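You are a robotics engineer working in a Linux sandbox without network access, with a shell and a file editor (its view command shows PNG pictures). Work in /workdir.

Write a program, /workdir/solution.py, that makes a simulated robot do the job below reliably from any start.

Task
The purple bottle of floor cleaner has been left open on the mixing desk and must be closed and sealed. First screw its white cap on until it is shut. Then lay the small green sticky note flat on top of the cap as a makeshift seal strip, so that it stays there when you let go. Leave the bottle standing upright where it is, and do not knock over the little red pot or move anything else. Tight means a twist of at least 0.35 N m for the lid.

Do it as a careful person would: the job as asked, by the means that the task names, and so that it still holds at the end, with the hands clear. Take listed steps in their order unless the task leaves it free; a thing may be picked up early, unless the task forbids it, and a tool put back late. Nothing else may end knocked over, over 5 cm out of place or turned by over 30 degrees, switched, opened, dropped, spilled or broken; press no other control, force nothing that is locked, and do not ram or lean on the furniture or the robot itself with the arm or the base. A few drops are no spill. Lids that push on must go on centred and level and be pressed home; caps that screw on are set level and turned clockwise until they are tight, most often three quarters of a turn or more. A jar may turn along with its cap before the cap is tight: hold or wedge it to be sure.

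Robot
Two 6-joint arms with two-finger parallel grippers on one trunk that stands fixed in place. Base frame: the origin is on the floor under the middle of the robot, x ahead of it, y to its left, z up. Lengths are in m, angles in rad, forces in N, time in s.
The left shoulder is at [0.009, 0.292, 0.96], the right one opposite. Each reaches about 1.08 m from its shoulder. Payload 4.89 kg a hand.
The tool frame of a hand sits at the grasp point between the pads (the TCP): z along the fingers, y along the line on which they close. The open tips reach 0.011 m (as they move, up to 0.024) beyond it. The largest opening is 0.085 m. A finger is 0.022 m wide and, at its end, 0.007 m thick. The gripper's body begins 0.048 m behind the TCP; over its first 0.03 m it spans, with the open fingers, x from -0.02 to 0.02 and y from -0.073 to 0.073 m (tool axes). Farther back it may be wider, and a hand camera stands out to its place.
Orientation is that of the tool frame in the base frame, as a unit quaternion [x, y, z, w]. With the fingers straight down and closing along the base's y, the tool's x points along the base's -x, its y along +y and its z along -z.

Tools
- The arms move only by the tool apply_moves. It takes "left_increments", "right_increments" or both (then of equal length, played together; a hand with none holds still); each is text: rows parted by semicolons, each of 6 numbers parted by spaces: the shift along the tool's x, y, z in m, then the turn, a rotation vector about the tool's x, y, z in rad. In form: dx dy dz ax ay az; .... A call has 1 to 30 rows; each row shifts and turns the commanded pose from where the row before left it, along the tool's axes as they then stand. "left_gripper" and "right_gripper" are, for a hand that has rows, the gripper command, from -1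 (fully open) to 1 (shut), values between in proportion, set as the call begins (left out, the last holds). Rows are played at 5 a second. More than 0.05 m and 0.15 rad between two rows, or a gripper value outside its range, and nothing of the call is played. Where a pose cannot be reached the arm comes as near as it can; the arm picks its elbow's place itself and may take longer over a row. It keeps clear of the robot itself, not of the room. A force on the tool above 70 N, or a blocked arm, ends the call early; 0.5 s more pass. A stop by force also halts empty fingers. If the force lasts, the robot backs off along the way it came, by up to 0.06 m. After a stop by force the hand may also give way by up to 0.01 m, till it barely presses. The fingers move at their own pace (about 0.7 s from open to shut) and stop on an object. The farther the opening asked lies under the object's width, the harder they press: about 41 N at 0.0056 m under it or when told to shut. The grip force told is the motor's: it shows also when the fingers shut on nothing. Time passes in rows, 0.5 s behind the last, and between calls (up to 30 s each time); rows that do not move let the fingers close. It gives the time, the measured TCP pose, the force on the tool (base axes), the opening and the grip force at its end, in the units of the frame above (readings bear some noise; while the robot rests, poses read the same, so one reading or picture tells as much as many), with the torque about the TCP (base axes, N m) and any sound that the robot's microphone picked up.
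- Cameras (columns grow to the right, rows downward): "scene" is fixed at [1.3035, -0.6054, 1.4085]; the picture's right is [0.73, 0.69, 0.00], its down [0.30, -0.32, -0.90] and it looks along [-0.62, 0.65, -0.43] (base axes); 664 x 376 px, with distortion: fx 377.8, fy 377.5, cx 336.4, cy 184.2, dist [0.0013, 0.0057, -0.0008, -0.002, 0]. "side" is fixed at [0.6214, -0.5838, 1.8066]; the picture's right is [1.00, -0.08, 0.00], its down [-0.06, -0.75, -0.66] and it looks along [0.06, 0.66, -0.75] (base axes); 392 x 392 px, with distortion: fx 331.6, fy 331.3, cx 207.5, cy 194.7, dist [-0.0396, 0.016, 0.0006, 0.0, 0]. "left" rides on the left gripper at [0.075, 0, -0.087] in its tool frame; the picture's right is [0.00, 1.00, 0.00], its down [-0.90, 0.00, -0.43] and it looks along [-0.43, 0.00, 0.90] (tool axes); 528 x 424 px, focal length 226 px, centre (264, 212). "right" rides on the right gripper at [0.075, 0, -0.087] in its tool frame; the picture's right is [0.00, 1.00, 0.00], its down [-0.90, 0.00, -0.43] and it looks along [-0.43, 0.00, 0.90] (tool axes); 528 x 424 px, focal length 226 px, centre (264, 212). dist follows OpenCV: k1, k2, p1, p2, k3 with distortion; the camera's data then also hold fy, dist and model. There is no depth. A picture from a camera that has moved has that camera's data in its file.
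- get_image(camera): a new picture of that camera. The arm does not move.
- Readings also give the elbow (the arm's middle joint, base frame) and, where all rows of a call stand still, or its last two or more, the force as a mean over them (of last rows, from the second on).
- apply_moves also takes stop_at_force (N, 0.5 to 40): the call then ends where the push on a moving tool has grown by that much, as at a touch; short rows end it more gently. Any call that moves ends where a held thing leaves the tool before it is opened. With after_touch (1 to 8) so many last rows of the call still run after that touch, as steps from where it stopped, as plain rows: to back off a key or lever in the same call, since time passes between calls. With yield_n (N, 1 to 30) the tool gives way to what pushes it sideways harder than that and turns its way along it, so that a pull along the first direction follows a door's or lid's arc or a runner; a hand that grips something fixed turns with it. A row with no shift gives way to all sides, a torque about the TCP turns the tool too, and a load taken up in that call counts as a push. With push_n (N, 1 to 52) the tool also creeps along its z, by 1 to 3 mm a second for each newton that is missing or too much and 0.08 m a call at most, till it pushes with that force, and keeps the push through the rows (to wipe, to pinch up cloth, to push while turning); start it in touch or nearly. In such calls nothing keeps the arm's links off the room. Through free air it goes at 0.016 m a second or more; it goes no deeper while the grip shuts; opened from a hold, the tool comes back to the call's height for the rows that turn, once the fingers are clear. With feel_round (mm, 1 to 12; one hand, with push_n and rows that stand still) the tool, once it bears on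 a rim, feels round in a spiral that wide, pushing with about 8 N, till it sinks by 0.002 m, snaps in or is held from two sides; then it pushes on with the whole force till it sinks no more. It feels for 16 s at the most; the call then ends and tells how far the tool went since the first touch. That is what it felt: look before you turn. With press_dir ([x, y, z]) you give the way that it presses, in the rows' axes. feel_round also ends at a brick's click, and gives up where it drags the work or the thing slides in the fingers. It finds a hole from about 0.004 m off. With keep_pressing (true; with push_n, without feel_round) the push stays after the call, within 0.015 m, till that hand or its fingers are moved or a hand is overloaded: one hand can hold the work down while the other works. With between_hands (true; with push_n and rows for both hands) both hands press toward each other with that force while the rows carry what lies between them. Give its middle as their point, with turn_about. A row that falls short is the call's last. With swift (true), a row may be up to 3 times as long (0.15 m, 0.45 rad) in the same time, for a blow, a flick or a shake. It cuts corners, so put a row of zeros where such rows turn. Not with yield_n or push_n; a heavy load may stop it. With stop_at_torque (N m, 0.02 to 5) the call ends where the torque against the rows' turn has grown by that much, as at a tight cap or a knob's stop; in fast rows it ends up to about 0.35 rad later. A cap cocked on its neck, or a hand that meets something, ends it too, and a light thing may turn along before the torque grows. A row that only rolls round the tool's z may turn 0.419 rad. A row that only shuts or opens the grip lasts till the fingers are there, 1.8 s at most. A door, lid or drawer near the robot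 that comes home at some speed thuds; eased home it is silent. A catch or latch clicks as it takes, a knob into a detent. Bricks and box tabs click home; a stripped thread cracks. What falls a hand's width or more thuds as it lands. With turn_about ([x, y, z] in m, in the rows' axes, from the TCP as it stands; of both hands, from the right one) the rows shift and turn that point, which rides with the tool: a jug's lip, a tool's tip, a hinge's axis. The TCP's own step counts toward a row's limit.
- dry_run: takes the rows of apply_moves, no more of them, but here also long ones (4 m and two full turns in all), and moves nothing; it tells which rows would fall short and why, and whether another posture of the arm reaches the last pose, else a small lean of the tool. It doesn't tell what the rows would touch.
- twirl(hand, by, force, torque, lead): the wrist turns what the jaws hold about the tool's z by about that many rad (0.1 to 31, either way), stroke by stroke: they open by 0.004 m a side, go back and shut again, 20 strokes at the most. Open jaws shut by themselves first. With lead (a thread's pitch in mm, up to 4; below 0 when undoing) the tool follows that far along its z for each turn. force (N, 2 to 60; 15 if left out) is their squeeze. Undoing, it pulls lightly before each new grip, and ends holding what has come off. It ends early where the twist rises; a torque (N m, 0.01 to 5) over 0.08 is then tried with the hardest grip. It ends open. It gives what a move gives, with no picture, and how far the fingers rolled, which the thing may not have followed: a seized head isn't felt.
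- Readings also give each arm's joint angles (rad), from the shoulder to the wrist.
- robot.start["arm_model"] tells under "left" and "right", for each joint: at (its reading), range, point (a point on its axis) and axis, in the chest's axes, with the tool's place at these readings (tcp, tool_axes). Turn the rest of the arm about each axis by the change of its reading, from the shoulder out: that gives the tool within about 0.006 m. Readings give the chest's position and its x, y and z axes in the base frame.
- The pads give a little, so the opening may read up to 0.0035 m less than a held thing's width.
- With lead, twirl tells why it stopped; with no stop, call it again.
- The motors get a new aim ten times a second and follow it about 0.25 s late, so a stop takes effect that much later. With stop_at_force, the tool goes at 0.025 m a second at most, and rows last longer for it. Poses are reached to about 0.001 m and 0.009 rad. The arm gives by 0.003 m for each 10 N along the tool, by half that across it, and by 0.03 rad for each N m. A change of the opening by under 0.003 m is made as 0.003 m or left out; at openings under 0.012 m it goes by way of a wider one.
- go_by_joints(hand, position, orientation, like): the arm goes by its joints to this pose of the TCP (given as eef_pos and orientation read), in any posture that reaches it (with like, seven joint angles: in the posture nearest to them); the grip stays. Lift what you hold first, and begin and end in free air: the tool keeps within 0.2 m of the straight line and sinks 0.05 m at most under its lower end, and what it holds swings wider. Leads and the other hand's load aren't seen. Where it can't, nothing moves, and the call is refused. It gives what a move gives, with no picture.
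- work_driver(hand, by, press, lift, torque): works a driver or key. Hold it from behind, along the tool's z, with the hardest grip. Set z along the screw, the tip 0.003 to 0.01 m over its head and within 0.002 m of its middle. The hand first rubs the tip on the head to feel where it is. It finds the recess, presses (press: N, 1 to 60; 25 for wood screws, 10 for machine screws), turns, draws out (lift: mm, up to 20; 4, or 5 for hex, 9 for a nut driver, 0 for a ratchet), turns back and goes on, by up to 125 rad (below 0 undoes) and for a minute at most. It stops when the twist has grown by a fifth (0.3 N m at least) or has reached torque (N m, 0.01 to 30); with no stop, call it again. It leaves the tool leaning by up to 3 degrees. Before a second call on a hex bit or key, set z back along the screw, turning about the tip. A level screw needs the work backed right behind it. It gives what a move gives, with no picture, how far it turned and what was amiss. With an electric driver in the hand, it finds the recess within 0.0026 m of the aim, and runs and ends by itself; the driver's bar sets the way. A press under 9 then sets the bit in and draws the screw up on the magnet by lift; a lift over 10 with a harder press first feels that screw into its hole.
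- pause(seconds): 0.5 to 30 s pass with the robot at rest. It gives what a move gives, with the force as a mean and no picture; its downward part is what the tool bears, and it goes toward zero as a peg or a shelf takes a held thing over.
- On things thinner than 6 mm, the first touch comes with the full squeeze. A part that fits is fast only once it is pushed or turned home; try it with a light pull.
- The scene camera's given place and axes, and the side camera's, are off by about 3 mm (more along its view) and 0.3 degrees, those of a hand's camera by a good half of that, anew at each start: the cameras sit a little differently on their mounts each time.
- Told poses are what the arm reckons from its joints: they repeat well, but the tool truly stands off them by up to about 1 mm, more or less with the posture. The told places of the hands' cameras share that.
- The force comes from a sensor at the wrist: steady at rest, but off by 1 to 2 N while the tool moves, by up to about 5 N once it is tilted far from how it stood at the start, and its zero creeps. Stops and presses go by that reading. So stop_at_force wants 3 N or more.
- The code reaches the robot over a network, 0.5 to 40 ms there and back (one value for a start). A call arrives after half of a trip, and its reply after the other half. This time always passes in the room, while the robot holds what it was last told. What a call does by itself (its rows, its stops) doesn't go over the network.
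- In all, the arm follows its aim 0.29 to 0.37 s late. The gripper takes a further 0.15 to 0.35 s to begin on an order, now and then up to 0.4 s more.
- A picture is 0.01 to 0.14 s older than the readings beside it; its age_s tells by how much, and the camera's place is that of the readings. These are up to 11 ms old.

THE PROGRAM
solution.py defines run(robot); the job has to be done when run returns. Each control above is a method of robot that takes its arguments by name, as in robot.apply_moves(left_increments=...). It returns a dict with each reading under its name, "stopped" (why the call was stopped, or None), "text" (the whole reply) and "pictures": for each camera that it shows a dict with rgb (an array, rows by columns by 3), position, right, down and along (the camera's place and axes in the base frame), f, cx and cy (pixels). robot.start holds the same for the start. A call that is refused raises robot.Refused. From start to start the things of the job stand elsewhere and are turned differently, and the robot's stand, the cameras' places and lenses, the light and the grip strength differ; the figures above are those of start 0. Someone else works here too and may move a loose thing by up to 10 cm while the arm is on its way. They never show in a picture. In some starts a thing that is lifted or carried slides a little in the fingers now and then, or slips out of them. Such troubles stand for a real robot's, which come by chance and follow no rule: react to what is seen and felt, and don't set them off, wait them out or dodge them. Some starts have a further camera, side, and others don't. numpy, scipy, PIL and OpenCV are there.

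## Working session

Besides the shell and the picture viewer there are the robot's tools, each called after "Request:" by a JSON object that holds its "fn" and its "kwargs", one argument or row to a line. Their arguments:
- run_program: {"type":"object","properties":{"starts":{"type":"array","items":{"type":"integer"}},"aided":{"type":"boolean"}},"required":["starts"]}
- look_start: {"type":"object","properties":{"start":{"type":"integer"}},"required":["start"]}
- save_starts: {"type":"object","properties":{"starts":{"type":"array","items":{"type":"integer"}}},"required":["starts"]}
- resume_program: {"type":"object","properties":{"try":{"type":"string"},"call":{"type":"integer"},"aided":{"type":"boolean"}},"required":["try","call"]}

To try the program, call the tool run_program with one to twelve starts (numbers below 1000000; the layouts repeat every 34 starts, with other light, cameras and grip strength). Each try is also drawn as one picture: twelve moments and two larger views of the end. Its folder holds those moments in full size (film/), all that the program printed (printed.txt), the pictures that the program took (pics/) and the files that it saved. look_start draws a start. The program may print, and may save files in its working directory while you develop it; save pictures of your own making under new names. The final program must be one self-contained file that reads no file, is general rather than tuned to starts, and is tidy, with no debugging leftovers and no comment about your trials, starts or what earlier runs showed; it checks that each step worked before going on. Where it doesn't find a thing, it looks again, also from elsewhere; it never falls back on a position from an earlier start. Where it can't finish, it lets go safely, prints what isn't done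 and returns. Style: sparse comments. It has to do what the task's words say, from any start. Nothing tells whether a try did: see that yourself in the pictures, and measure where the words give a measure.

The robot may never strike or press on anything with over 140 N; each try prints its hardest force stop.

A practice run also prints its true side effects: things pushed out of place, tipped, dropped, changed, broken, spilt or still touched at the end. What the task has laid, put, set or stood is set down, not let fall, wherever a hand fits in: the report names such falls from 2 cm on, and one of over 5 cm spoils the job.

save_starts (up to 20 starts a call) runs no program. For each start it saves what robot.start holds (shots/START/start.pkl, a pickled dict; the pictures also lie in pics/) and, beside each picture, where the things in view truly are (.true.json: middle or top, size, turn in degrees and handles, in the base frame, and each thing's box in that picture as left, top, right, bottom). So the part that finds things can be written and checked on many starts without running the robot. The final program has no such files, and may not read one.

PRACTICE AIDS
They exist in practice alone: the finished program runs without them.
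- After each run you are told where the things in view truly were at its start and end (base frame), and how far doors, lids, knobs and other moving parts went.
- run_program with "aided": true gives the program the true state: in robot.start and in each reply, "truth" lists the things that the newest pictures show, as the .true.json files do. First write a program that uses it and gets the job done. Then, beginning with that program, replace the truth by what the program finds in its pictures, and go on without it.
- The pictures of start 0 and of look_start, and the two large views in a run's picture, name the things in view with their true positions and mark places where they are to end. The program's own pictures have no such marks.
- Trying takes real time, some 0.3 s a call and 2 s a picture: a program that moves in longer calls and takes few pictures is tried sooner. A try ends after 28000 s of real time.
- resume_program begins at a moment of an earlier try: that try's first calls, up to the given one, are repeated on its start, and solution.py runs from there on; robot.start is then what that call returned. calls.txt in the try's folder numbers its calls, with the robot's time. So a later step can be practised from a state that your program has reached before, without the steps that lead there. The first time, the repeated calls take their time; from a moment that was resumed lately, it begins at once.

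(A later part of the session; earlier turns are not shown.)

Request:
{"fn": "run_program", "kwargs": {
  "starts": [206,246,254,263,269,207,265,211,253,268,204,267],
  "aided": true
}}

```text
start 206: the program ran to its end; ended at 664 s after 502 calls; force stops 0; side effects: none; picture: runs/061_start206/film.png
truly, at the start (base frame, m): cleaner bottle middle [1.015, 0.039, 0.968], turned 40.0 degrees; sticky note middle [0.806, 0.113, 0.894], turned -45.0 degrees; lid middle [1.032, -0.141, 0.853], turned -45.0 degrees
truly, at the end (base frame, m): cleaner bottle middle [0.993, 0.034, 0.968], turned -26.0 degrees; sticky note middle [0.804, 0.115, 0.894], turned -45.0 degrees; lid middle [0.993, 0.034, 1.083], turned -14.0 degrees; controller record button middle [1.016, 0.216, 0.956], slid to -0.0 (shut 0.0, open 0.003); controller play button middle [0.996, 0.236, 0.956], slid to -0.0 (shut 0.0, open 0.003); controller stop button middle [0.976, 0.256, 0.956], slid to -0.0 (shut 0.0, open 0.003); jog wheel middle [1.025, 0.27, 0.986], turned to 0.0 degrees (shut 0.0, open 270.0); controller rewind button middle [0.956, 0.275, 0.956], slid to -0.0 (shut 0.0, open 0.003); controller bounce button middle [1.074, 0.279, 1.007], slid to -0.0 (shut 0.0, open 0.003); controller click button middle [1.054, 0.299, 1.007], slid to -0.0 (shut 0.0, open 0.003); master fader middle [0.933, 0.308, 0.964], slid to 0.041 (shut 0.0, open 0.085); controller loop button middle [1.034, 0.318, 1.007], slid to -0.0 (shut 0.0, open 0.003); controller undo button middle [1.092, 0.297, 1.023], slid to -0.0 (shut 0.0, open 0.003); reverb fader middle [0.904, 0.318, 0.955], slid to 0.024 (shut 0.0, open 0.085); controller mark button middle [1.072, 0.317,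 1.023], slid to -0.0 (shut 0.0, open 0.003); controller save button middle [1.053, 0.337, 1.023], slid to -0.0 (shut 0.0, open 0.003)
truly, parts that move: controller play button slides from 0 (shut) to 3 (open) mm: -0 at the start, -0 to -0 on the way, -0 at the end; controller record button slides from 0 (shut) to 3 (open) mm: -0 at the start, -0 to -0 on the way, -0 at the end; controller stop button slides from 0 (shut) to 3 (open) mm: -0 at the start, -0 to -0 on the way, -0 at the end; jog wheel turns from 0 (shut) to 270 (open) degrees: 0 at the start, 0 to 0 on the way, 0 at the end; controller rewind button slides from 0 (shut) to 3 (open) mm: -0 at the start, -0 to -0 on the way, -0 at the end; master fader slides from 0 (shut) to 85 (open) mm: 42.5 at the start, 41 to 42.5 on the way, 41 at the end; controller click button slides from 0 (shut) to 3 (open) mm: -0 at the start, -0 to -0 on the way, -0 at the end; controller bounce button slides from 0 (shut) to 3 (open) mm: -0 at the start, -0 to -0 on the way, -0 at the end
The cap is tight and the note lies on it.

start 246: the program ran to its end; ended at 314 s after 200 calls; force stops 0; side effects: none; picture: runs/061_start246/film.png
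truly, at the start (base frame, m): cleaner bottle middle [0.88, -0.034, 0.968], turned 32.0 degrees; sticky note middle [0.735, 0.113, 0.894], turned -45.0 degrees; lid middle [0.962, -0.141, 0.853], turned -45.0 degrees
truly, at the end (base frame, m): cleaner bottle middle [0.863, -0.027, 0.968], turned -37.0 degrees; sticky note middle [0.735, 0.114, 0.894], turned -45.0 degrees; lid middle [0.863, -0.027, 1.083], turned -19.0 degrees; controller record button middle [0.945, 0.216, 0.956], slid to -0.0 (shut 0.0, open 0.003); earplug pot middle [0.735, 0.114, 0.869], turned -45.0 degrees; controller play button middle [0.925, 0.236, 0.956], slid to -0.0 (shut 0.0, open 0.003); controller stop button middle [0.905, 0.255, 0.956], slid to -0.0 (shut 0.0, open 0.003); controller rewind button middle [0.885, 0.275, 0.956], slid to -0.0 (shut 0.0, open 0.003); jog wheel middle [0.955, 0.269, 0.986], turned to 0.0 degrees (shut 0.0, open 270.0); master fader middle [0.863, 0.309, 0.964], slid to 0.0418 (shut 0.0, open 0.085); reverb fader middle [0.833, 0.318, 0.956], slid to 0.0248 (shut 0.0, open 0.085); controller bounce button middle [1.003, 0.279, 1.007], slid to -0.0 (shut 0.0, open 0.003); controller click button middle [0.984, 0.298, 1.007], slid to -0.0 (shut 0.0, open 0.003); controller loop button middle [0.964, 0.318, 1.007], slid to -0.0 (shut 0.0, open 0.003); backing fader middle [0.82, 0.344, 0.961], slid to 0.035 (shut 0.0, open 0.085); controller undo button middle [1.022, 0.297, 1.023], slid to -0.0 (shut 0.0, open 0.003)
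truly, parts that move: controller play button slides from 0 (shut) to 3 (open) mm: -0 at the start, -0 to -0 on the way, -0 at the end; controller record button slides from 0 (shut) to 3 (open) mm: -0 at the start, -0 to -0 on the way, -0 at the end; controller stop button slides from 0 (shut) to 3 (open) mm: -0 at the start, -0 to -0 on the way, -0 at the end; controller rewind button slides from 0 (shut) to 3 (open) mm: -0 at the start, -0 to -0 on the way, -0 at the end; jog wheel turns from 0 (shut) to 270 (open) degrees: 0 at the start, 0 to 0 on the way, 0 at the end; master fader slides from 0 (shut) to 85 (open) mm: 42.5 at the start, 41.8 to 42.5 on the way, 41.8 at the end; reverb fader slides from 0 (shut) to 85 (open) mm: 25.5 at the start, 24.8 to 25.5 on the way, 24.8 at the end; backing fader slides from 0 (shut) to 85 (open) mm: 35.7 at the start, 35 to 35.7 on the way, 35 at the end
The cap is tight and the note lies on it.

start 254: the program ran to its end; ended at 342 s after 210 calls; force stops 0; side effects: none; picture: runs/061_start254/film.png
truly, at the start (base frame, m): cleaner bottle middle [0.946, 0.102, 0.968], turned 22.0 degrees; sticky note middle [0.771, 0.149, 0.894], turned -45.0 degrees; lid middle [0.997, -0.106, 0.853], turned -45.0 degrees
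truly, at the end (base frame, m): cleaner bottle middle [0.945, 0.099, 0.968], turned -21.0 degrees; sticky note middle [0.771, 0.149, 0.894], turned -45.0 degrees; lid middle [0.945, 0.099, 1.083], turned 37.0 degrees; controller play button middle [0.96, 0.271, 0.956], slid to -0.0 (shut 0.0, open 0.003); controller stop button middle [0.941, 0.291, 0.956], slid to -0.0 (shut 0.0, open 0.003); controller record button middle [0.98, 0.251, 0.956], slid to -0.0 (shut 0.0, open 0.003); jog wheel middle [0.99, 0.305, 0.986], turned to 0.0 degrees (shut 0.0, open 270.0); controller rewind button middle [0.921, 0.311, 0.956], slid to -0.0 (shut 0.0, open 0.003); master fader middle [0.898, 0.344, 0.964], slid to 0.0417 (shut 0.0, open 0.085); controller click button middle [1.019, 0.334, 1.007], slid to -0.0 (shut 0.0, open 0.003); controller bounce button middle [1.039, 0.314, 1.007], slid to -0.0 (shut 0.0, open 0.003); controller loop button middle [0.999, 0.354, 1.007], slid to -0.0 (shut 0.0, open 0.003); reverb fader middle [0.869, 0.353, 0.956], slid to 0.0247 (shut 0.0, open 0.085); controller mark button middle [1.037, 0.352, 1.023], slid to -0.0 (shut 0.0, open 0.003); master mute button middle [0.949, 0.394, 1.003], slid to -0.0 (shut 0.0, open 0.003); controller undo button middle [1.057, 0.332, 1.023], slid to -0.0 (shut 0.0, open 0.003)
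truly, parts that move: controller stop button slides from 0 (shut) to 3 (open) mm: -0 at the start, -0 to -0 on the way, -0 at the end; controller rewind button slides from 0 (shut) to 3 (open) mm: -0 at the start, -0 to -0 on the way, -0 at the end; controller play button slides from 0 (shut) to 3 (open) mm: -0 at the start, -0 to -0 on the way, -0 at the end; master fader slides from 0 (shut) to 85 (open) mm: 42.5 at the start, 41.7 to 42.5 on the way, 41.7 at the end; jog wheel turns from 0 (shut) to 270 (open) degrees: 0 at the start, 0 to 0 on the way, 0 at the end; controller record button slides from 0 (shut) to 3 (open) mm: -0 at the start, -0 to -0 on the way, -0 at the end; reverb fader slides from 0 (shut) to 85 (open) mm: 25.5 at the start, 24.7 to 25.5 on the way, 24.7 at the end; backing fader slides from 0 (shut) to 85 (open) mm: 35.7 at the start, 34.9 to 35.7 on the way, 34.9 at the end
The cap is tight and the note lies on it.

start 263: the program ran to its end; ended at 239 s after 149 calls; force stops 0; side effects: none; picture: runs/061_start263/film.png
truly, at the start (base frame, m): cleaner bottle middle [0.893, 0.042, 0.968], turned -84.0 degrees; sticky note middle [0.771, 0.078, 0.894], turned -45.0 degrees; lid middle [0.997, -0.176, 0.853], turned -45.0 degrees
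truly, at the end (base frame, m): cleaner bottle middle [0.899, 0.043, 0.968], turned -68.0 degrees; sticky note middle [0.771, 0.079, 0.894], turned -45.0 degrees; lid middle [0.898, 0.043, 1.084], turned 83.0 degrees; controller rewind button middle [0.921, 0.24, 0.956], slid to -0.0 (shut 0.0, open 0.003); master fader middle [0.899, 0.273, 0.965], slid to 0.042 (shut 0.0, open 0.085); controller stop button middle [0.941, 0.22, 0.956], slid to -0.0 (shut 0.0, open 0.003); controller play button middle [0.96, 0.2, 0.956], slid to -0.0 (shut 0.0, open 0.003); reverb fader middle [0.869, 0.283, 0.956], slid to 0.025 (shut 0.0, open 0.085); jog wheel middle [0.99, 0.234, 0.986], turned to 0.0 degrees (shut 0.0, open 270.0); controller record button middle [0.98, 0.18, 0.956], slid to -0.0 (shut 0.0, open 0.003); backing fader middle [0.856, 0.308, 0.961], slid to 0.0352 (shut 0.0, open 0.085); vocal fader middle [0.84, 0.332, 0.965], slid to 0.042 (shut 0.0, open 0.085); master mute button middle [0.949, 0.324, 1.003], slid to -0.0 (shut 0.0, open 0.003); controller loop button middle [0.999, 0.283, 1.007], slid to -0.0 (shut 0.0, open 0.003); controller click button middle [1.019, 0.263, 1.007], slid to -0.0 (shut 0.0, open 0.003); reverb mute button middle [0.929, 0.343, 1.003], slid to -0.0 (shut 0.0, open 0.003)
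truly, parts that move: master fader slides from 0 (shut) to 85 (open) mm: 42.5 at the start, 42 to 42.5 on the way, 42 at the end; reverb fader slides from 0 (shut) to 85 (open) mm: 25.5 at the start, 25 to 25.5 on the way, 25 at the end; controller rewind button slides from 0 (shut) to 3 (open) mm: -0 at the start, -0 to -0 on the way, -0 at the end; controller stop button slides from 0 (shut) to 3 (open) mm: -0 at the start, -0 to -0 on the way, -0 at the end; backing fader slides from 0 (shut) to 85 (open) mm: 35.7 at the start, 35.2 to 35.7 on the way, 35.2 at the end; controller play button slides from 0 (shut) to 3 (open) mm: -0 at the start, -0 to -0 on the way, -0 at the end; vocal fader slides from 0 (shut) to 85 (open) mm: 42.5 at the start, 42 to 42.5 on the way, 42 at the end; jog wheel turns from 0 (shut) to 270 (open) degrees: 0 at the start, 0 to 0 on the way, 0 at the end
The cap is tight and the note lies on it.

start 269: the program ran to its end; ended at 321 s after 210 calls; force stops 0; side effects: none; picture: runs/061_start269/film.png
truly, at the start (base frame, m): cleaner bottle middle [0.923, 0.063, 0.968], turned -149.0 degrees; sticky note middle [0.7, 0.148, 0.894], turned -45.0 degrees; lid middle [0.926, -0.106, 0.853], turned -45.0 degrees
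truly, at the end (base frame, m): cleaner bottle middle [0.922, 0.064, 0.968], turned 154.0 degrees; sticky note middle [0.698, 0.147, 0.894], turned -45.0 degrees; lid middle [0.922, 0.064, 1.083], turned -10.0 degrees; controller record button middle [0.91, 0.251, 0.956], slid to -0.0 (shut 0.0, open 0.003); controller play button middle [0.89, 0.271, 0.956], slid to -0.0 (shut 0.0, open 0.003); jog wheel middle [0.919, 0.304, 0.986], turned to 0.0 degrees (shut 0.0, open 270.0); controller stop button middle [0.87, 0.29, 0.956], slid to -0.0 (shut 0.0, open 0.003); controller bounce button middle [0.968, 0.314, 1.007], slid to -0.0 (shut 0.0, open 0.003); controller click button middle [0.948, 0.333, 1.007], slid to -0.0 (shut 0.0, open 0.003); controller rewind button middle [0.85, 0.31, 0.956], slid to -0.0 (shut 0.0, open 0.003); controller undo button middle [0.986, 0.332, 1.023], slid to -0.0 (shut 0.0, open 0.003); controller loop button middle [0.929, 0.353, 1.007], slid to -0.0 (shut 0.0, open 0.003); controller mark button middle [0.967, 0.352, 1.023], slid to -0.0 (shut 0.0, open 0.003); master fader middle [0.828, 0.344, 0.964], slid to 0.0418 (shut 0.0, open 0.085); controller save button middle [0.947, 0.371, 1.023], slid to -0.0 (shut 0.0, open 0.003); reverb fader middle [0.798, 0.353, 0.956], slid to 0.0248 (shut 0.0, open 0.085)
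truly, parts that move: controller record button slides from 0 (shut) to 3 (open) mm: -0 at the start, -0 to -0 on the way, -0 at the end; controller play button slides from 0 (shut) to 3 (open) mm: -0 at the start, -0 to -0 on the way, -0 at the end; jog wheel turns from 0 (shut) to 270 (open) degrees: 0 at the start, 0 to 0 on the way, 0 at the end; controller stop button slides from 0 (shut) to 3 (open) mm: -0 at the start, -0 to -0 on the way, -0 at the end; controller rewind button slides from 0 (shut) to 3 (open) mm: -0 at the start, -0 to -0 on the way, -0 at the end; controller bounce button slides from 0 (shut) to 3 (open) mm: -0 at the start, -0 to -0 on the way, -0 at the end; controller click button slides from 0 (shut) to 3 (open) mm: -0 at the start, -0 to -0 on the way, -0 at the end; master fader slides from 0 (shut) to 85 (open) mm: 42.5 at the start, 41.8 to 42.5 on the way, 41.8 at the end
The cap is tight and the note lies on it.

start 207: the program ran to its end; ended at 382 s after 244 calls; force stops 0; side effects: none; picture: runs/061_start207/film.png
truly, at the start (base frame, m): cleaner bottle middle [0.804, 0.019, 0.968], turned -143.0 degrees; sticky note middle [0.735, 0.113, 0.894], turned -45.0 degrees; lid middle [0.962, -0.141, 0.853], turned -45.0 degrees
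truly, at the end (base frame, m): cleaner bottle middle [0.785, 0.022, 0.968], turned 151.0 degrees; sticky note middle [0.735, 0.114, 0.894], turned -45.0 degrees; lid middle [0.785, 0.022, 1.083], turned -15.0 degrees; earplug pot middle [0.735, 0.114, 0.869], turned -45.0 degrees; controller rewind button middle [0.886, 0.275, 0.956], slid to -0.0 (shut 0.0, open 0.003); reverb fader middle [0.833, 0.318, 0.956], slid to 0.0247 (shut 0.0, open 0.085); master fader middle [0.863, 0.308, 0.964], slid to 0.0417 (shut 0.0, open 0.085); controller stop button middle [0.905, 0.255, 0.956], slid to -0.0 (shut 0.0, open 0.003); controller play button middle [0.925, 0.235, 0.956], slid to -0.0 (shut 0.0, open 0.003); backing fader middle [0.82, 0.343, 0.961], slid to 0.0349 (shut 0.0, open 0.085); controller record button middle [0.945, 0.216, 0.956], slid to -0.0 (shut 0.0, open 0.003); vocal fader middle [0.805, 0.367, 0.964], slid to 0.0417 (shut 0.0, open 0.085); jog wheel middle [0.955, 0.269, 0.986], turned to 0.0 degrees (shut 0.0, open 270.0); pad fader middle [0.783, 0.384, 0.962], slid to 0.0374 (shut 0.0, open 0.085); keys fader middle [0.76, 0.399, 0.959], slid to 0.0315 (shut 0.0, open 0.085); master mute button middle [0.913, 0.359, 1.003], slid to -0.0 (shut 0.0, open 0.003)
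truly, parts that move: reverb fader slides from 0 (shut) to 85 (open) mm: 25.5 at the start, 24.7 to 25.5 on the way, 24.7 at the end; master fader slides from 0 (shut) to 85 (open) mm: 42.5 at the start, 41.7 to 42.5 on the way, 41.7 at the end; controller rewind button slides from 0 (shut) to 3 (open) mm: -0 at the start, -0 to -0 on the way, -0 at the end; backing fader slides from 0 (shut) to 85 (open) mm: 35.7 at the start, 34.9 to 35.7 on the way, 34.9 at the end; controller stop button slides from 0 (shut) to 3 (open) mm: -0 at the start, -0 to -0 on the way, -0 at the end; controller play button slides from 0 (shut) to 3 (open) mm: -0 at the start, -0 to -0 on the way, -0 at the end; vocal fader slides from 0 (shut) to 85 (open) mm: 42.5 at the start, 41.7 to 42.5 on the way, 41.7 at the end; pad fader slides from 0 (shut) to 85 (open) mm: 38.2 at the start, 37.4 to 38.2 on the way, 37.4 at the end
The cap is tight and the note lies on it.

start 265: the program ran to its end; ended at 259 s after 174 calls; force stops 0; side effects: none; picture: runs/061_start265/film.png
truly, at the start (base frame, m): cleaner bottle middle [0.472, -0.484, 0.968], turned -168.0 degrees; sticky note middle [0.55, -0.39, 0.894], turned -90.0 degrees; lid middle [0.53, -0.73, 0.853], turned -90.0 degrees; earplug pot middle [0.55, -0.39, 0.869], turned -90.0 degrees
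truly, at the end (base frame, m): cleaner bottle middle [0.471, -0.481, 0.968], turned -170.0 degrees; sticky note middle [0.55, -0.39, 0.894], turned -90.0 degrees; lid middle [0.471, -0.481, 1.083], turned 1.0 degrees; earplug pot middle [0.55, -0.39, 0.869], turned -90.0 degrees; reverb fader middle [0.764, -0.315, 0.956], slid to 0.025 (shut 0.0, open 0.085); controller rewind button middle [0.77, -0.382, 0.956], slid to -0.0 (shut 0.0, open 0.003); master fader middle [0.779, -0.342, 0.965], slid to 0.042 (shut 0.0, open 0.085); controller stop button middle [0.77, -0.41, 0.956], slid to -0.0 (shut 0.0, open 0.003); controller play button middle [0.771, -0.438, 0.956], slid to -0.0 (shut 0.0, open 0.003); backing fader middle [0.773, -0.287, 0.961], slid to 0.0352 (shut 0.0, open 0.085); desk mat middle [0.582, -0.213, 0.842], turned -90.0 degrees; controller record button middle [0.771, -0.466, 0.956], slid to -0.0 (shut 0.0, open 0.003); vocal fader middle [0.779, -0.26, 0.965], slid to 0.042 (shut 0.0, open 0.085); pad fader middle [0.775, -0.232, 0.962], slid to 0.0377 (shut 0.0, open 0.085); jog wheel middle [0.815, -0.435, 0.986], turned to 0.0 degrees (shut 0.0, open 270.0); computer keyboard middle [0.562, -0.147, 0.851], turned -90.0 degrees
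truly, parts that move: reverb fader slides from 0 (shut) to 85 (open) mm: 25.5 at the start, 25 to 25.5 on the way, 25 at the end; backing fader slides from 0 (shut) to 85 (open) mm: 35.7 at the start, 35.2 to 35.7 on the way, 35.2 at the end; master fader slides from 0 (shut) to 85 (open) mm: 42.5 at the start, 42 to 42.5 on the way, 42 at the end; controller rewind button slides from 0 (shut) to 3 (open) mm: -0 at the start, -0 to -0 on the way, -0 at the end; vocal fader slides from 0 (shut) to 85 (open) mm: 42.5 at the start, 42 to 42.5 on the way, 42 at the end; controller stop button slides from 0 (shut) to 3 (open) mm: -0 at the start, -0 to -0 on the way, -0 at the end; controller play button slides from 0 (shut) to 3 (open) mm: -0 at the start, -0 to -0 on the way, -0 at the end; controller record button slides from 0 (shut) to 3 (open) mm: -0 at the start, -0 to -0 on the way, -0 at the end
The cap is tight and the note lies on it.

start 211: the program ran to its end; ended at 274 s after 183 calls; force stops 0; side effects: none; picture: runs/061_start211/film.png
truly, at the start (base frame, m): cleaner bottle middle [0.895, 0.163, 0.968], turned -146.0 degrees; sticky note middle [0.806, 0.113, 0.894], turned -45.0 degrees; lid middle [1.032, -0.141, 0.853], turned -45.0 degrees; computer keyboard middle [0.643, 0.293, 0.851], turned -45.0 degrees; desk mat middle [0.704, 0.261, 0.842], turned -45.0 degrees; overhead fader middle [0.754, 0.478, 0.96], slid to 0.034 (shut 0.0, open 0.085); hat fader middle [0.71, 0.512, 0.956], slid to 0.0255 (shut 0.0, open 0.085); room fader middle [0.775, 0.46, 0.961], slid to 0.0357 (shut 0.0, open 0.085); tom fader middle [0.737, 0.5, 0.963], slid to 0.0382 (shut 0.0, open 0.085); bass fader middle [0.798, 0.445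, 0.965], slid to 0.0425 (shut 0.0, open 0.085); guitar fader middle [0.813, 0.42, 0.96], slid to 0.034 (shut 0.0, open 0.085); computer mouse middle [0.46, 0.488, 0.861], turned -45.0 degrees; snare fader middle [0.698, 0.539, 0.963], slid to 0.0382 (shut 0.0, open 0.085); keys fader middle [0.831, 0.4, 0.96], slid to 0.0323 (shut 0.0, open 0.085); kick fader middle [0.677, 0.557, 0.961], slid to 0.0357 (shut 0.0, open 0.085); pad fader middle [0.854, 0.384, 0.963], slid to 0.0382 (shut 0.0, open 0.085)
truly, at the end (base frame, m): cleaner bottle middle [0.894, 0.16, 0.968], turned -156.0 degrees; sticky note middle [0.806, 0.113, 0.894], turned -45.0 degrees; lid middle [0.894, 0.16, 1.084], turned 55.0 degrees; reverb fader middle [0.904, 0.318, 0.956], slid to 0.0249 (shut 0.0, open 0.085); backing fader middle [0.891, 0.343, 0.961], slid to 0.0351 (shut 0.0, open 0.085); master fader middle [0.934, 0.308, 0.964], slid to 0.0419 (shut 0.0, open 0.085); vocal fader middle [0.876, 0.367, 0.964], slid to 0.0419 (shut 0.0, open 0.085); pad fader middle [0.854, 0.384, 0.962], slid to 0.0377 (shut 0.0, open 0.085); controller rewind button middle [0.956, 0.275, 0.956], slid to -0.0 (shut 0.0, open 0.003); reverb mute button middle [0.965, 0.378, 1.003], slid to -0.0 (shut 0.0, open 0.003); keys fader middle [0.831, 0.399, 0.959], slid to 0.0317 (shut 0.0, open 0.085); backing mute button middle [0.945, 0.397, 1.003], slid to -0.0 (shut 0.0, open 0.003); master mute button middle [0.984, 0.359, 1.003], slid to -0.0 (shut 0.0, open 0.003); controller stop button middle [0.976, 0.255, 0.956], slid to -0.0 (shut 0.0, open 0.003); vocal mute button middle [0.926, 0.417, 1.003], slid to -0.0 (shut 0.0, open 0.003); pad mute button middle [0.906, 0.436, 1.003], slid to -0.0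 (shut 0.0, open 0.003)
truly, parts that move: overhead fader slides from 0 (shut) to 85 (open) mm: 34 at the start, 34 to 34 on the way, 34 at the end; hat fader slides from 0 (shut) to 85 (open) mm: 25.5 at the start, 25.5 to 25.5 on the way, 25.5 at the end; room fader slides from 0 (shut) to 85 (open) mm: 35.7 at the start, 35.7 to 35.7 on the way, 35.7 at the end; tom fader slides from 0 (shut) to 85 (open) mm: 38.2 at the start, 38.2 to 38.2 on the way, 38.2 at the end; bass fader slides from 0 (shut) to 85 (open) mm: 42.5 at the start, 42.5 to 42.5 on the way, 42.5 at the end; guitar fader slides from 0 (shut) to 85 (open) mm: 34 at the start, 34 to 34 on the way, 34 at the end; snare fader slides from 0 (shut) to 85 (open) mm: 38.2 at the start, 38.2 to 38.2 on the way, 38.2 at the end; keys fader slides from 0 (shut) to 85 (open) mm: 32.3 at the start, 31.7 to 32.3 on the way, 31.7 at the end
The cap is tight and the note lies on it.

start 253: the program ran to its end; ended at 255 s after 166 calls; force stops 0; side effects: none; picture: runs/061_start253/film.png
truly, at the start (base frame, m): cleaner bottle middle [0.96, -0.056, 0.968], turned -142.0 degrees; sticky note middle [0.806, 0.113, 0.894], turned -45.0 degrees; lid middle [1.032, -0.141, 0.853], turned -45.0 degrees
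truly, at the end (base frame, m): cleaner bottle middle [0.955, -0.054, 0.968], turned -167.0 degrees; sticky note middle [0.806, 0.114, 0.894], turned -45.0 degrees; lid middle [0.955, -0.054, 1.083], turned 35.0 degrees; controller record button middle [1.016, 0.216, 0.956], slid to -0.0 (shut 0.0, open 0.003); controller play button middle [0.996, 0.236, 0.956], slid to -0.0 (shut 0.0, open 0.003); earplug pot middle [0.806, 0.114, 0.869], turned -45.0 degrees; controller stop button middle [0.976, 0.255, 0.956], slid to -0.0 (shut 0.0, open 0.003); jog wheel middle [1.025, 0.269, 0.986], turned to 0.0 degrees (shut 0.0, open 270.0); controller rewind button middle [0.956, 0.275, 0.956], slid to -0.0 (shut 0.0, open 0.003); master fader middle [0.934, 0.309, 0.965], slid to 0.0419 (shut 0.0, open 0.085); controller bounce button middle [1.074, 0.279, 1.007], slid to -0.0 (shut 0.0, open 0.003); controller click button middle [1.054, 0.298, 1.007], slid to -0.0 (shut 0.0, open 0.003); reverb fader middle [0.904, 0.318, 0.956], slid to 0.0249 (shut 0.0, open 0.085); controller loop button middle [1.034, 0.318, 1.007], slid to -0.0 (shut 0.0, open 0.003); controller undo button middle [1.092, 0.297, 1.023], slid to -0.0 (shut 0.0, open 0.003); controller mark button middle [1.072, 0.317, 1.023], slid to -0.0 (shut 0.0, open 0.003)
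truly, parts that move: controller record button slides from 0 (shut) to 3 (open) mm: -0 at the start, -0 to -0 on the way, -0 at the end; controller play button slides from 0 (shut) to 3 (open) mm: -0 at the start, -0 to -0 on the way, -0 at the end; controller stop button slides from 0 (shut) to 3 (open) mm: -0 at the start, -0 to -0 on the way, -0 at the end; controller rewind button slides from 0 (shut) to 3 (open) mm: -0 at the start, -0 to -0 on the way, -0 at the end; jog wheel turns from 0 (shut) to 270 (open) degrees: 0 at the start, 0 to 0 on the way, 0 at the end; master fader slides from 0 (shut) to 85 (open) mm: 42.5 at the start, 41.9 to 42.5 on the way, 41.9 at the end; reverb fader slides from 0 (shut) to 85 (open) mm: 25.5 at the start, 24.9 to 25.5 on the way, 24.9 at the end; backing fader slides from 0 (shut) to 85 (open) mm: 35.7 at the start, 35.7 to 35.7 on the way, 35.7 at the end
The cap is tight and the note lies on it.

start 268: the program ran to its end; ended at 404 s after 254 calls; force stops 0; side effects: none; picture: runs/061_start268/film.png
truly, at the start (base frame, m): cleaner bottle middle [0.889, -0.109, 0.968], turned 22.0 degrees; sticky note middle [0.771, 0.078, 0.894], turned -45.0 degrees; lid middle [0.997, -0.176, 0.853], turned -45.0 degrees
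truly, at the end (base frame, m): cleaner bottle middle [0.878, -0.106, 0.968], turned -40.0 degrees; sticky note middle [0.77, 0.078, 0.894], turned -45.0 degrees; lid middle [0.878, -0.106, 1.083], turned -4.0 degrees; earplug pot middle [0.77, 0.078, 0.869], turned -45.0 degrees; controller record button middle [0.98, 0.181, 0.956], slid to -0.0 (shut 0.0, open 0.003); controller play button middle [0.96, 0.2, 0.956], slid to -0.0 (shut 0.0, open 0.003); controller stop button middle [0.941, 0.22, 0.956], slid to -0.0 (shut 0.0, open 0.003); controller rewind button middle [0.921, 0.24, 0.956], slid to -0.0 (shut 0.0, open 0.003); jog wheel middle [0.99, 0.234, 0.986], turned to 0.0 degrees (shut 0.0, open 270.0); master fader middle [0.898, 0.273, 0.964], slid to 0.0416 (shut 0.0, open 0.085); reverb fader middle [0.869, 0.282, 0.956], slid to 0.0246 (shut 0.0, open 0.085); desk down button middle [0.884, -0.227, 0.797], slid to -0.0 (shut 0.0, open 0.003); controller bounce button middle [1.039, 0.243, 1.007], slid to -0.0 (shut 0.0, open 0.003); controller click button middle [1.019, 0.263, 1.007], slid to -0.0 (shut 0.0, open 0.003); desk sit button middle [0.902, -0.246, 0.797], slid to -0.0 (shut 0.0, open 0.003); backing fader middle [0.855, 0.308, 0.961], slid to 0.0348 (shut 0.0, open 0.085)
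truly, parts that move: controller play button slides from 0 (shut) to 3 (open) mm: -0 at the start, -0 to -0 on the way, -0 at the end; controller record button slides from 0 (shut) to 3 (open) mm: -0 at the start, -0 to -0 on the way, -0 at the end; controller stop button slides from 0 (shut) to 3 (open) mm: -0 at the start, -0 to -0 on the way, -0 at the end; controller rewind button slides from 0 (shut) to 3 (open) mm: -0 at the start, -0 to -0 on the way, -0 at the end; master fader slides from 0 (shut) to 85 (open) mm: 42.5 at the start, 41.6 to 42.5 on the way, 41.6 at the end; jog wheel turns from 0 (shut) to 270 (open) degrees: 0 at the start, 0 to 0 on the way, 0 at the end; reverb fader slides from 0 (shut) to 85 (open) mm: 25.5 at the start, 24.6 to 25.5 on the way, 24.6 at the end; backing fader slides from 0 (shut) to 85 (open) mm: 35.7 at the start, 34.8 to 35.7 on the way, 34.8 at the end
Setback: the cap does not go onto the neck
The cap is tight and the note lies on it.

start 204: the program ran to its end; ended at 342 s after 221 calls; force stops 0; side effects: none; picture: runs/061_start204/film.png
truly, at the start (base frame, m): cleaner bottle middle [0.987, 0.062, 0.968], turned 92.0 degrees; sticky note middle [0.806, 0.113, 0.894], turned -45.0 degrees; lid middle [1.032, -0.141, 0.853], turned -45.0 degrees
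truly, at the end (base frame, m): cleaner bottle middle [0.976, 0.066, 0.968], turned 142.0 degrees; sticky note middle [0.806, 0.113, 0.894], turned -45.0 degrees; lid middle [0.976, 0.066, 1.084], turned 101.0 degrees; controller play button middle [0.996, 0.235, 0.956], slid to -0.0 (shut 0.0, open 0.003); controller stop button middle [0.976, 0.255, 0.956], slid to -0.0 (shut 0.0, open 0.003); controller record button middle [1.016, 0.216, 0.956], slid to -0.0 (shut 0.0, open 0.003); jog wheel middle [1.025, 0.269, 0.986], turned to 0.0 degrees (shut 0.0, open 270.0); controller rewind button middle [0.956, 0.275, 0.956], slid to -0.0 (shut 0.0, open 0.003); master fader middle [0.934, 0.308, 0.964], slid to 0.0417 (shut 0.0, open 0.085); controller click button middle [1.054, 0.298, 1.007], slid to -0.0 (shut 0.0, open 0.003); reverb fader middle [0.904, 0.318, 0.956], slid to 0.0247 (shut 0.0, open 0.085); controller loop button middle [1.035, 0.318, 1.007], slid to -0.0 (shut 0.0, open 0.003); controller bounce button middle [1.074, 0.278, 1.007], slid to -0.0 (shut 0.0, open 0.003); master mute button middle [0.984, 0.359, 1.003], slid to -0.0 (shut 0.0, open 0.003); controller mark button middle [1.073, 0.316, 1.023], slid to -0.0 (shut 0.0, open 0.003); backing fader middle [0.891, 0.343, 0.961], slid to 0.0349 (shut 0.0, open 0.085)
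truly, parts that move: controller stop button slides from 0 (shut) to 3 (open) mm: -0 at the start, -0 to -0 on the way, -0 at the end; controller rewind button slides from 0 (shut) to 3 (open) mm: -0 at the start, -0 to -0 on the way, -0 at the end; controller play button slides from 0 (shut) to 3 (open) mm: -0 at the start, -0 to -0 on the way, -0 at the end; master fader slides from 0 (shut) to 85 (open) mm: 42.5 at the start, 41.7 to 42.5 on the way, 41.7 at the end; controller record button slides from 0 (shut) to 3 (open) mm: -0 at the start, -0 to -0 on the way, -0 at the end; jog wheel turns from 0 (shut) to 270 (open) degrees: 0 at the start, 0 to 0 on the way, 0 at the end; reverb fader slides from 0 (shut) to 85 (open) mm: 25.5 at the start, 24.7 to 25.5 on the way, 24.7 at the end; backing fader slides from 0 (shut) to 85 (open) mm: 35.7 at the start, 34.9 to 35.7 on the way, 34.9 at the end
The cap is tight and the note lies on it.

start 267: the program ran to its end; ended at 245 s after 161 calls; force stops 0; side effects: none; picture: runs/061_start267/film.png
truly, at the start (base frame, m): cleaner bottle middle [0.856, 0.006, 0.968], turned 93.0 degrees; sticky note middle [0.771, 0.148, 0.894], turned -45.0 degrees; lid middle [0.997, -0.106, 0.853], turned -45.0 degrees
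truly, at the end (base frame, m): cleaner bottle middle [0.862, 0.005, 0.968], turned 114.0 degrees; sticky note middle [0.771, 0.149, 0.894], turned -45.0 degrees; lid middle [0.862, 0.005, 1.084], turned 66.0 degrees; earplug pot middle [0.771, 0.149, 0.869], turned -45.0 degrees; controller play button middle [0.961, 0.271, 0.956], slid to -0.0 (shut 0.0, open 0.003); controller record button middle [0.98, 0.251, 0.956], slid to -0.0 (shut 0.0, open 0.003); controller stop button middle [0.941, 0.29, 0.956], slid to -0.0 (shut 0.0, open 0.003); controller rewind button middle [0.921, 0.31, 0.956], slid to -0.0 (shut 0.0, open 0.003); master fader middle [0.899, 0.344, 0.965], slid to 0.042 (shut 0.0, open 0.085); jog wheel middle [0.99, 0.304, 0.986], turned to 0.0 degrees (shut 0.0, open 270.0); reverb fader middle [0.869, 0.353, 0.956], slid to 0.025 (shut 0.0, open 0.085); backing fader middle [0.856, 0.379, 0.961], slid to 0.0352 (shut 0.0, open 0.085); controller click button middle [1.019, 0.333, 1.007], slid to -0.0 (shut 0.0, open 0.003); controller bounce button middle [1.039, 0.314, 1.007], slid to -0.0 (shut 0.0, open 0.003); controller loop button middle [0.999, 0.353, 1.007], slid to -0.0 (shut 0.0, open 0.003); desk up button middle [0.866, -0.138, 0.797], slid to -0.0 (shut 0.0, open 0.003)
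truly, parts that move: controller stop button slides from 0 (shut) to 3 (open) mm: -0 at the start, -0 to -0 on the way, -0 at the end; controller rewind button slides from 0 (shut) to 3 (open) mm: -0 at the start, -0 to -0 on the way, -0 at the end; controller play button slides from 0 (shut) to 3 (open) mm: -0 at the start, -0 to -0 on the way, -0 at the end; master fader slides from 0 (shut) to 85 (open) mm: 42.5 at the start, 42 to 42.5 on the way, 42 at the end; controller record button slides from 0 (shut) to 3 (open) mm: -0 at the start, -0 to -0 on the way, -0 at the end; reverb fader slides from 0 (shut) to 85 (open) mm: 25.5 at the start, 25 to 25.5 on the way, 25 at the end; backing fader slides from 0 (shut) to 85 (open) mm: 35.7 at the start, 35.2 to 35.7 on the way, 35.2 at the end; jog wheel turns from 0 (shut) to 270 (open) degrees: 0 at the start, 0 to 0 on the way, 0 at the end
The cap is tight and the note lies on it.
```

```bash
cd /workdir; for s in 246 207 206 268 204 269; do echo "== $s"; sed -n '/^> screw_cap/,$p' runs/061_start$s/dev.txt | grep -v "^ *[0-9]* c[0-9]* cap1\|held thing" | sed 's/ *[0-9]* c[0-9]* cap1.*//; s/> clamp_bottle.*//' | cut -c1-170 | grep -v '^$' | awk '/^@sight/{n++; if(n>1&&n<5)next} {print}' | head -42; done
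```

```text
== 246
> screw_cap c45 t75 Lgap 69.8 Rgap 55.4 FL [-1.  -1.7  7.4] FR [0.  0.8 1.8]
@regrip t88 0 gap68 g2 z6 [-3. -1. 43.] y65 t0 thr72
@try_st[117.  76.] t94 0 gap68 g16 z7 [-3. -1. 44.] y65 t0 thr72
@sight_ t98 0 gap68 g15 z7 [-3. -2. 44.] y65 t0 thr72
@sight_ t170 164 gap68 g3 z7 [-6. -2. 43.] y63 t0 thr233
204:-0.15/68 205:-0.19/68
@sight_ t191 205 gap68 g3 z7 [-7. -2. 43.] y62 t0 thr272
225:-0.14/71 
@clamp_ t204 225 gap68 g26 z19 [-6. -2. 43.] y62 t1 thr293
235:-0.08/68 245:-0.12/68 246:-0.16/68
@sight_ t215 246 gap68 g26 z21 [-7. -2. 42.] y61 t0 thr312
256:0.16/68 260:0.20/68 264:0.20/67 268:0.31/67 272:0.27/66 276:0.32/66 280:0.27/65 284:0.22/65 287:0.30/64
@sight_ t242 287 gap64 g14 z20 [-12.  -3.  43.] y45 t0 thr335
@regrip t256 287 gap62 g3 z6 [-2. -0. 43.] y40 t0 thr335
@clamp_ t263 287 gap62 g28 z19 [-2.  0. 43.] y39 t0 thr334
323:0.00/56 328:0.15/55
@sight_ t286 328 gap55 g17 z19 [-8. -1. 56.] y1 t0 thr334
332:0.51/55 336:0.55/55
@sight_ t300 336 gap55 g17 z20 [-8. -1. 56.] y1 t0 thr340
340:0.59/55 @screw_ t304 340 gap55 g17 z19 [-8. -0. 57.] y-0 t0 thr342
> leave_cap c193 t304 Lgap 55.0 Rgap 39.4 FL [-0.9 -1.3 19. ] FR [ 3.3 -0.9  6.2]
> release_bottle c196 t309 Lgap 55.0 Rgap 60.1 FL [ 0.2 -1.9 18.8] FR [-0.1  0.3  0.9]
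!! 200 The cap is tight and the note lies on it.
== 207
> screw_cap c47 t79 Lgap 63.2 Rgap 54.8 FL [ 3.9 -0.7  7.4] FR [-0.1  0.9 -3. ]
@regrip t90 0 gap70 g3 z6 [-2.  0. 41.] y69 t0 thr256
@try_st[117.  82.] t98 0 gap70 g4 z7 [-2.  0. 42.] y69 t0 thr256
@sight_ t101 0 gap70 g4 z7 [-2. -0. 42.] y69 t0 thr256
@sight_ t172 140 gap69 g8 z7 [-4.  0. 40.] y64 t0 thr32
@sight_ t188 175 gap68 g7 z7 [-4. -0. 40.] y64 t0 thr66
203:0.07/68 210:0.09/68
@sight_ t205 210 gap68 g7 z7 [-5. -0. 39.] y64 t0 thr101
220:0.04/68 
@clamp_ t214 220 gap65 g26 z19 [-4.  0. 36.] y64 t0 thr111
230:-0.01/65 240:0.10/65 245:0.05/65
@sight_ t226 245 gap65 g26 z20 [-6. -0. 36.] y64 t0 thr136
255:0.31/65 259:0.29/64 263:0.38/64 267:0.35/64 271:0.30/63 275:0.37/62 279:0.34/62
@sight_ t251 280 gap61 g19 z19 [-10.  -0.  36.] y52 t0 thr157
@regrip t264 280 gap67 g12 z6 [-3.  0. 41.] y47 t0 thr157
@clamp_ t271 280 gap64 g41 z19 [-3.  1. 39.] y45 t0 thr156
284:0.29/63 288:0.24/62 292:0.25/60
@sight_ t288 296 gap59 g19 z20 [-5.  0. 39.] y32 t1 thr156
@regrip t304 296 gap60 g4 z6 [-2.  0. 41.] y30 t0 thr156
@clamp_ t312 296 gap59 g38 z18 [-2.  1. 41.] y30 t0 thr157
300:0.20/58 304:0.15/57 308:0.24/56 312:0.46/55 316:0.50/55 320:0.57/55
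@sight_ t329 320 gap55 g20 z19 [-7. -0. 41.] y17 t0 thr165
324:0.20/54
@sight_ t344 328 gap53 g19 z19 [-7. -0. 43.] y10 t0 thr165
@regrip t364 328 gap54 g17 z6 [-3.  0. 43.] y10 t0 thr166
@clamp_ t371 328 gap53 g42 z18 [-3.  0. 43.] y9 t0 thr165
332:0.65/53 @screw_ t373 332 gap53 g41 z19 [-2.  1. 43.] y8 t0 thr166
> leave_cap c237 t373 Lgap 53.2 Rgap 39.2 FL [ 1.4 -3.2 19. ] FR [-0.8  1.1 -2.1]
> release_bottle c240 t377 Lgap 53.2 Rgap 60.0 FL [ 2.1 -2.5 19.2] FR [-0.7  0.6 -3.3]
!! 244 The cap is tight and the note lies on it.
== 206
> screw_cap c49 t95 Lgap 61.2 Rgap 54.0 FL [-0.1  4.8  5.7] FR [ 6.3 -2.8 -0.4]
      stop 52 stopped in row 2 (left hand): the force on the tool changed by as much as was asked (hand 
@regrip t112 0 gap59 g16 z7 [-4. -1. 35.] y62 t0 thr78
@try_st[81. 74.] t119 0 gap57 g11 z8 [-3. -2. 34.] y61 t0 thr77
@sight_ t121 0 gap57 g11 z8 [ 5. -3. 34.] y61 t0 thr77
@sight_ t168 28 gap60 g3 z7 [ 3. -3. 37.] y60 t0 thr107
@clamp_ t175 28 gap56 g20 z19 [ 3. -3. 33.] y60 t0 thr108
@sight_ t184 35 gap56 g20 z20 [ 3. -3. 33.] y60 t0 thr115
@sight_ t195 42 gap56 g19 z20 [ 3. -3. 33.] y60 t0 thr122
@sight_ t207 49 gap56 g20 z20 [ 3. -3. 32.] y60 t0 thr130
@sight_ t216 56 gap56 g19 z20 [ 3. -3. 32.] y60 t0 thr137
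@sight_ t225 63 gap56 g19 z20 [ 3. -3. 32.] y60 t0 thr145
@sight_ t234 70 gap56 g19 z20 [ 3. -3. 32.] y60 t0 thr151
@sight_ t244 77 gap56 g19 z21 [ 3. -3. 32.] y60 t0 thr158
@sight_ t253 84 gap56 g19 z20 [ 3. -3. 32.] y59 t0 thr164
@sight_ t262 91 gap56 g19 z20 [ 2. -3. 32.] y59 t0 thr171
@sight_ t272 98 gap56 g18 z21 [ 2. -3. 32.] y59 t0 thr178
@sight_ t283 105 gap56 g19 z21 [ 2. -3. 32.] y59 t0 thr185
@sight_ t291 112 gap55 g18 z21 [ 2. -3. 32.] y59 t0 thr192
@sight_ t300 119 gap55 g18 z21 [ 2. -3. 32.] y59 t0 thr198
@sight_ t309 126 gap55 g18 z20 [ 2. -3. 32.] y59 t0 thr205
@sight_ t318 133 gap55 g18 z21 [ 2. -3. 32.] y59 t0 thr212
@sight_ t328 140 gap55 g18 z21 [ 2. -3. 32.] y59 t0 thr219
@sight_ t338 147 gap55 g18 z20 [ 2. -3. 32.] y59 t0 thr226
@sight_ t348 154 gap55 g18 z20 [ 2. -3. 32.] y59 t0 thr233
@sight_ t357 161 gap55 g18 z20 [ 1. -3. 31.] y59 t0 thr240
@sight_ t369 168 gap55 g18 z20 [ 1. -3. 31.] y59 t0 thr247
@sight_ t379 175 gap55 g18 z20 [ 1. -3. 31.] y59 t0 thr254
@sight_ t388 182 gap55 g17 z19 [ 1. -3. 31.] y58 t0 thr260
@sight_ t400 189 gap55 g20 z19 [ 1. -3. 31.] y58 t0 thr266
@sight_ t410 196 gap55 g20 z19 [ 0. -3. 31.] y58 t0 thr273
203:-0.02/55
@sight_ t419 203 gap55 g19 z19 [ 0. -3. 31.] y58 t0 thr280
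210:-0.02/55
@sight_ t429 210 gap55 g19 z19 [ 0. -3. 31.] y58 t0 thr287
217:-0.04/54
@sight_ t438 217 gap54 g18 z19 [-0. -3. 31.] y57 t0 thr293
224:-0.09/54
@sight_ t448 224 gap54 g18 z19 [-0. -3. 31.] y57 t0 thr300
231:0.05/54
@sight_ t458 231 gap54 g18 z20 [-0. -3. 31.] y57 t0 thr307
238:0.00/54
== 268
> screw_cap c81 t151 Lgap 65.5 Rgap 55.1 FL [ 1.3 -0.4  6.9] FR [1.1 0.8 0.2]
@regrip t163 0 gap68 g6 z8 [-3.  0. 45.] y53 t0 thr53
@try_st[117.  82.] t172 0 gap65 g12 z8 [-2.  1. 42.] y52 t0 thr54
@sight_ t175 0 gap65 g13 z8 [-1. -0. 42.] y52 t0 thr54
@sight_ t236 140 gap67 g1 z4 [-1. -1. 43.] y50 t0 thr192
@sight_ t252 175 gap67 g0 z4 [-2. -1. 43.] y49 t0 thr225
205:0.03/67 210:-0.01/67
@sight_ t266 210 gap67 g0 z4 [-2. -1. 42.] y49 t0 thr260
220:0.01/67 
@clamp_ t275 220 gap62 g18 z18 [-1.  0. 39.] y46 t0 thr267
230:0.01/62 240:0.01/62 245:0.01/62
@sight_ t287 245 gap62 g17 z21 [-0. -1. 39.] y45 t0 thr291
255:0.13/62 259:0.24/62 263:0.22/62 267:0.35/61 271:0.30/61 275:0.41/60
@sight_ t309 279 gap60 g17 z20 [-2. -0. 39.] y39 t0 thr317
@regrip t323 279 gap62 g3 z6 [-3. -0. 42.] y39 t0 thr318
@clamp_ t329 279 gap62 g30 z18 [-2. -0. 42.] y38 t0 thr317
283:0.43/62 287:0.43/62 291:0.49/61
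@sight_ t341 291 gap61 g31 z20 [-2. -0. 42.] y34 t0 thr323
295:0.42/60 299:0.37/58 303:0.37/56 307:0.48/56
@sight_ t361 311 gap55 g16 z20 [-6.  0. 44.] y15 t0 thr324
@regrip t379 311 gap54 g2 z6 [-3. -0. 43.] y13 t0 thr324
@clamp_ t386 311 gap53 g30 z18 [-2. -0. 43.] y12 t0 thr323
315:0.43/52 319:0.51/52 323:0.46/50 327:0.69/50 @screw_ t394 327 gap50 g19 z21 [-3. -1. 43.] y-0 t0 thr324
> leave_cap c247 t394 Lgap 49.7 Rgap 39.3 FL [ 6.4 -2.  20.6] FR [-3.3  2.9  0.5]
> release_bottle c250 t399 Lgap 49.7 Rgap 60.1 FL [ 3.8  0.5 20.2] FR [ 0.6  0.6 -0.5]
!! 254 The cap is tight and the note lies on it.
== 204
> screw_cap c49 t108 Lgap 58.4 Rgap 54.8 FL [1.3 2.4 4.9] FR [ 1.5  1.5 -1.4]
@regrip t127 0 gap55 g4 z6 [-3. -1. 46.] y-21 t2 thr169
@try_st[93. 77.] t136 0 gap55 g4 z7 [-3. -0. 47.] y-21 t2 thr168
@sight_ t138 0 gap56 g4 z7 [-3. -2. 47.] y-21 t2 thr168
@sight_ t185 64 gap56 g19 z7 [-4. -1. 48.] y-20 t1 thr231
@sight_ t199 80 gap57 g18 z8 [-2. -1. 51.] y-17 t1 thr249
@sight_ t211 96 gap56 g20 z7 [-2. -0. 51.] y-16 t1 thr265
@sight_ t227 112 gap56 g21 z7 [-4. -0. 55.] y-10 t0 thr287
@sight_ t239 128 gap56 g20 z7 [-4. -0. 55.] y-9 t0 thr303
@sight_ t251 144 gap56 g20 z8 [-4. -0. 55.] y-9 t0 thr319
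@sight_ t263 160 gap56 g20 z7 [-4. -0. 54.] y-9 t0 thr334
@sight_ t274 176 gap56 g19 z8 [-5.  0. 54.] y-9 t0 thr350
@sight_ t286 192 gap56 g19 z6 [-4. -0. 54.] y-9 t0 thr6
202:0.08/55 208:0.09/55
@sight_ t298 208 gap55 g19 z7 [-5. -0. 54.] y-9 t0 thr22
218:0.35/55 
@clamp_ t306 218 gap55 g41 z18 [-4. -0. 54.] y-9 t0 thr32
222:0.45/55 224:0.49/55
@sight_ t316 224 gap55 g41 z19 [-4.  0. 54.] y-9 t0 thr37
228:0.44/55
@sight_ t327 228 gap55 g41 z20 [-4.  0. 54.] y-9 t0 thr39
232:0.52/55 @screw_ t332 232 gap55 g40 z20 [-4.  1. 54.] y-9 t0 thr42
> leave_cap c214 t332 Lgap 55.2 Rgap 39.3 FL [-2.9  0.8 19.9] FR [6.8 0.7 4.7]
> release_bottle c217 t337 Lgap 55.2 Rgap 60.1 FL [-0.9  1.  19.5] FR [ 2.1  1.9 -0.3]
!! 221 The cap is tight and the note lies on it.
== 269
> screw_cap c47 t74 Lgap 67.9 Rgap 54.8 FL [-1.  -0.2  6.3] FR [ 2.4  1.1 -0.4]
@regrip t84 0 gap66 g18 z7 [-2.  1. 42.] y58 t0 thr254
@try_st[115.  80.] t95 0 gap65 g16 z7 [-2. -0. 42.] y54 t0 thr253
@sight_ t99 0 gap67 g16 z7 [-4.  1. 44.] y54 t0 thr254
@sight_ t173 140 gap67 g17 z8 [-2. -0. 50.] y38 t0 thr24
@sight_ t189 175 gap65 g16 z7 [-2.  0. 49.] y36 t0 thr57
205:0.01/67 210:0.00/67
@sight_ t207 210 gap66 g17 z8 [-1.  0. 52.] y32 t1 thr90
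220:0.04/66 
@clamp_ t215 220 gap65 g29 z18 [-1. -0. 51.] y31 t0 thr99
230:0.09/65 240:0.08/65 245:0.05/65
@sight_ t226 245 gap65 g29 z20 [-1.  1. 51.] y30 t0 thr123
255:0.05/65 265:0.29/65 269:0.36/64 273:0.32/64 277:0.45/64 280:0.40/64
@sight_ t245 280 gap64 g24 z20 [-2.  2. 51.] y27 t0 thr154
284:0.35/63 288:0.41/62 292:0.55/62
@sight_ t263 292 gap62 g16 z20 [-3.  1. 51.] y22 t0 thr160
296:0.31/61 300:0.26/60
@sight_ t280 304 gap58 g16 z19 [-4.  0. 55.] y9 t1 thr161
@regrip t300 304 gap53 g19 z5 [-3.  0. 45.] y8 t0 thr161
@clamp_ t308 304 gap53 g30 z18 [-3. -0. 45.] y8 t0 thr161
308:0.49/52 312:0.66/52 @screw_ t311 312 gap52 g28 z19 [-4.  2. 45.] y4 t0 thr164
> leave_cap c203 t311 Lgap 51.9 Rgap 39.1 FL [ 4.6 -1.4 19.5] FR [2.6 0.2 2.6]
> release_bottle c206 t316 Lgap 51.9 Rgap 60.3 FL [ 2.9  0.  19.3] FR [ 2.3  0.1 -0.9]
!! 210 The cap is tight and the note lies on it.
```

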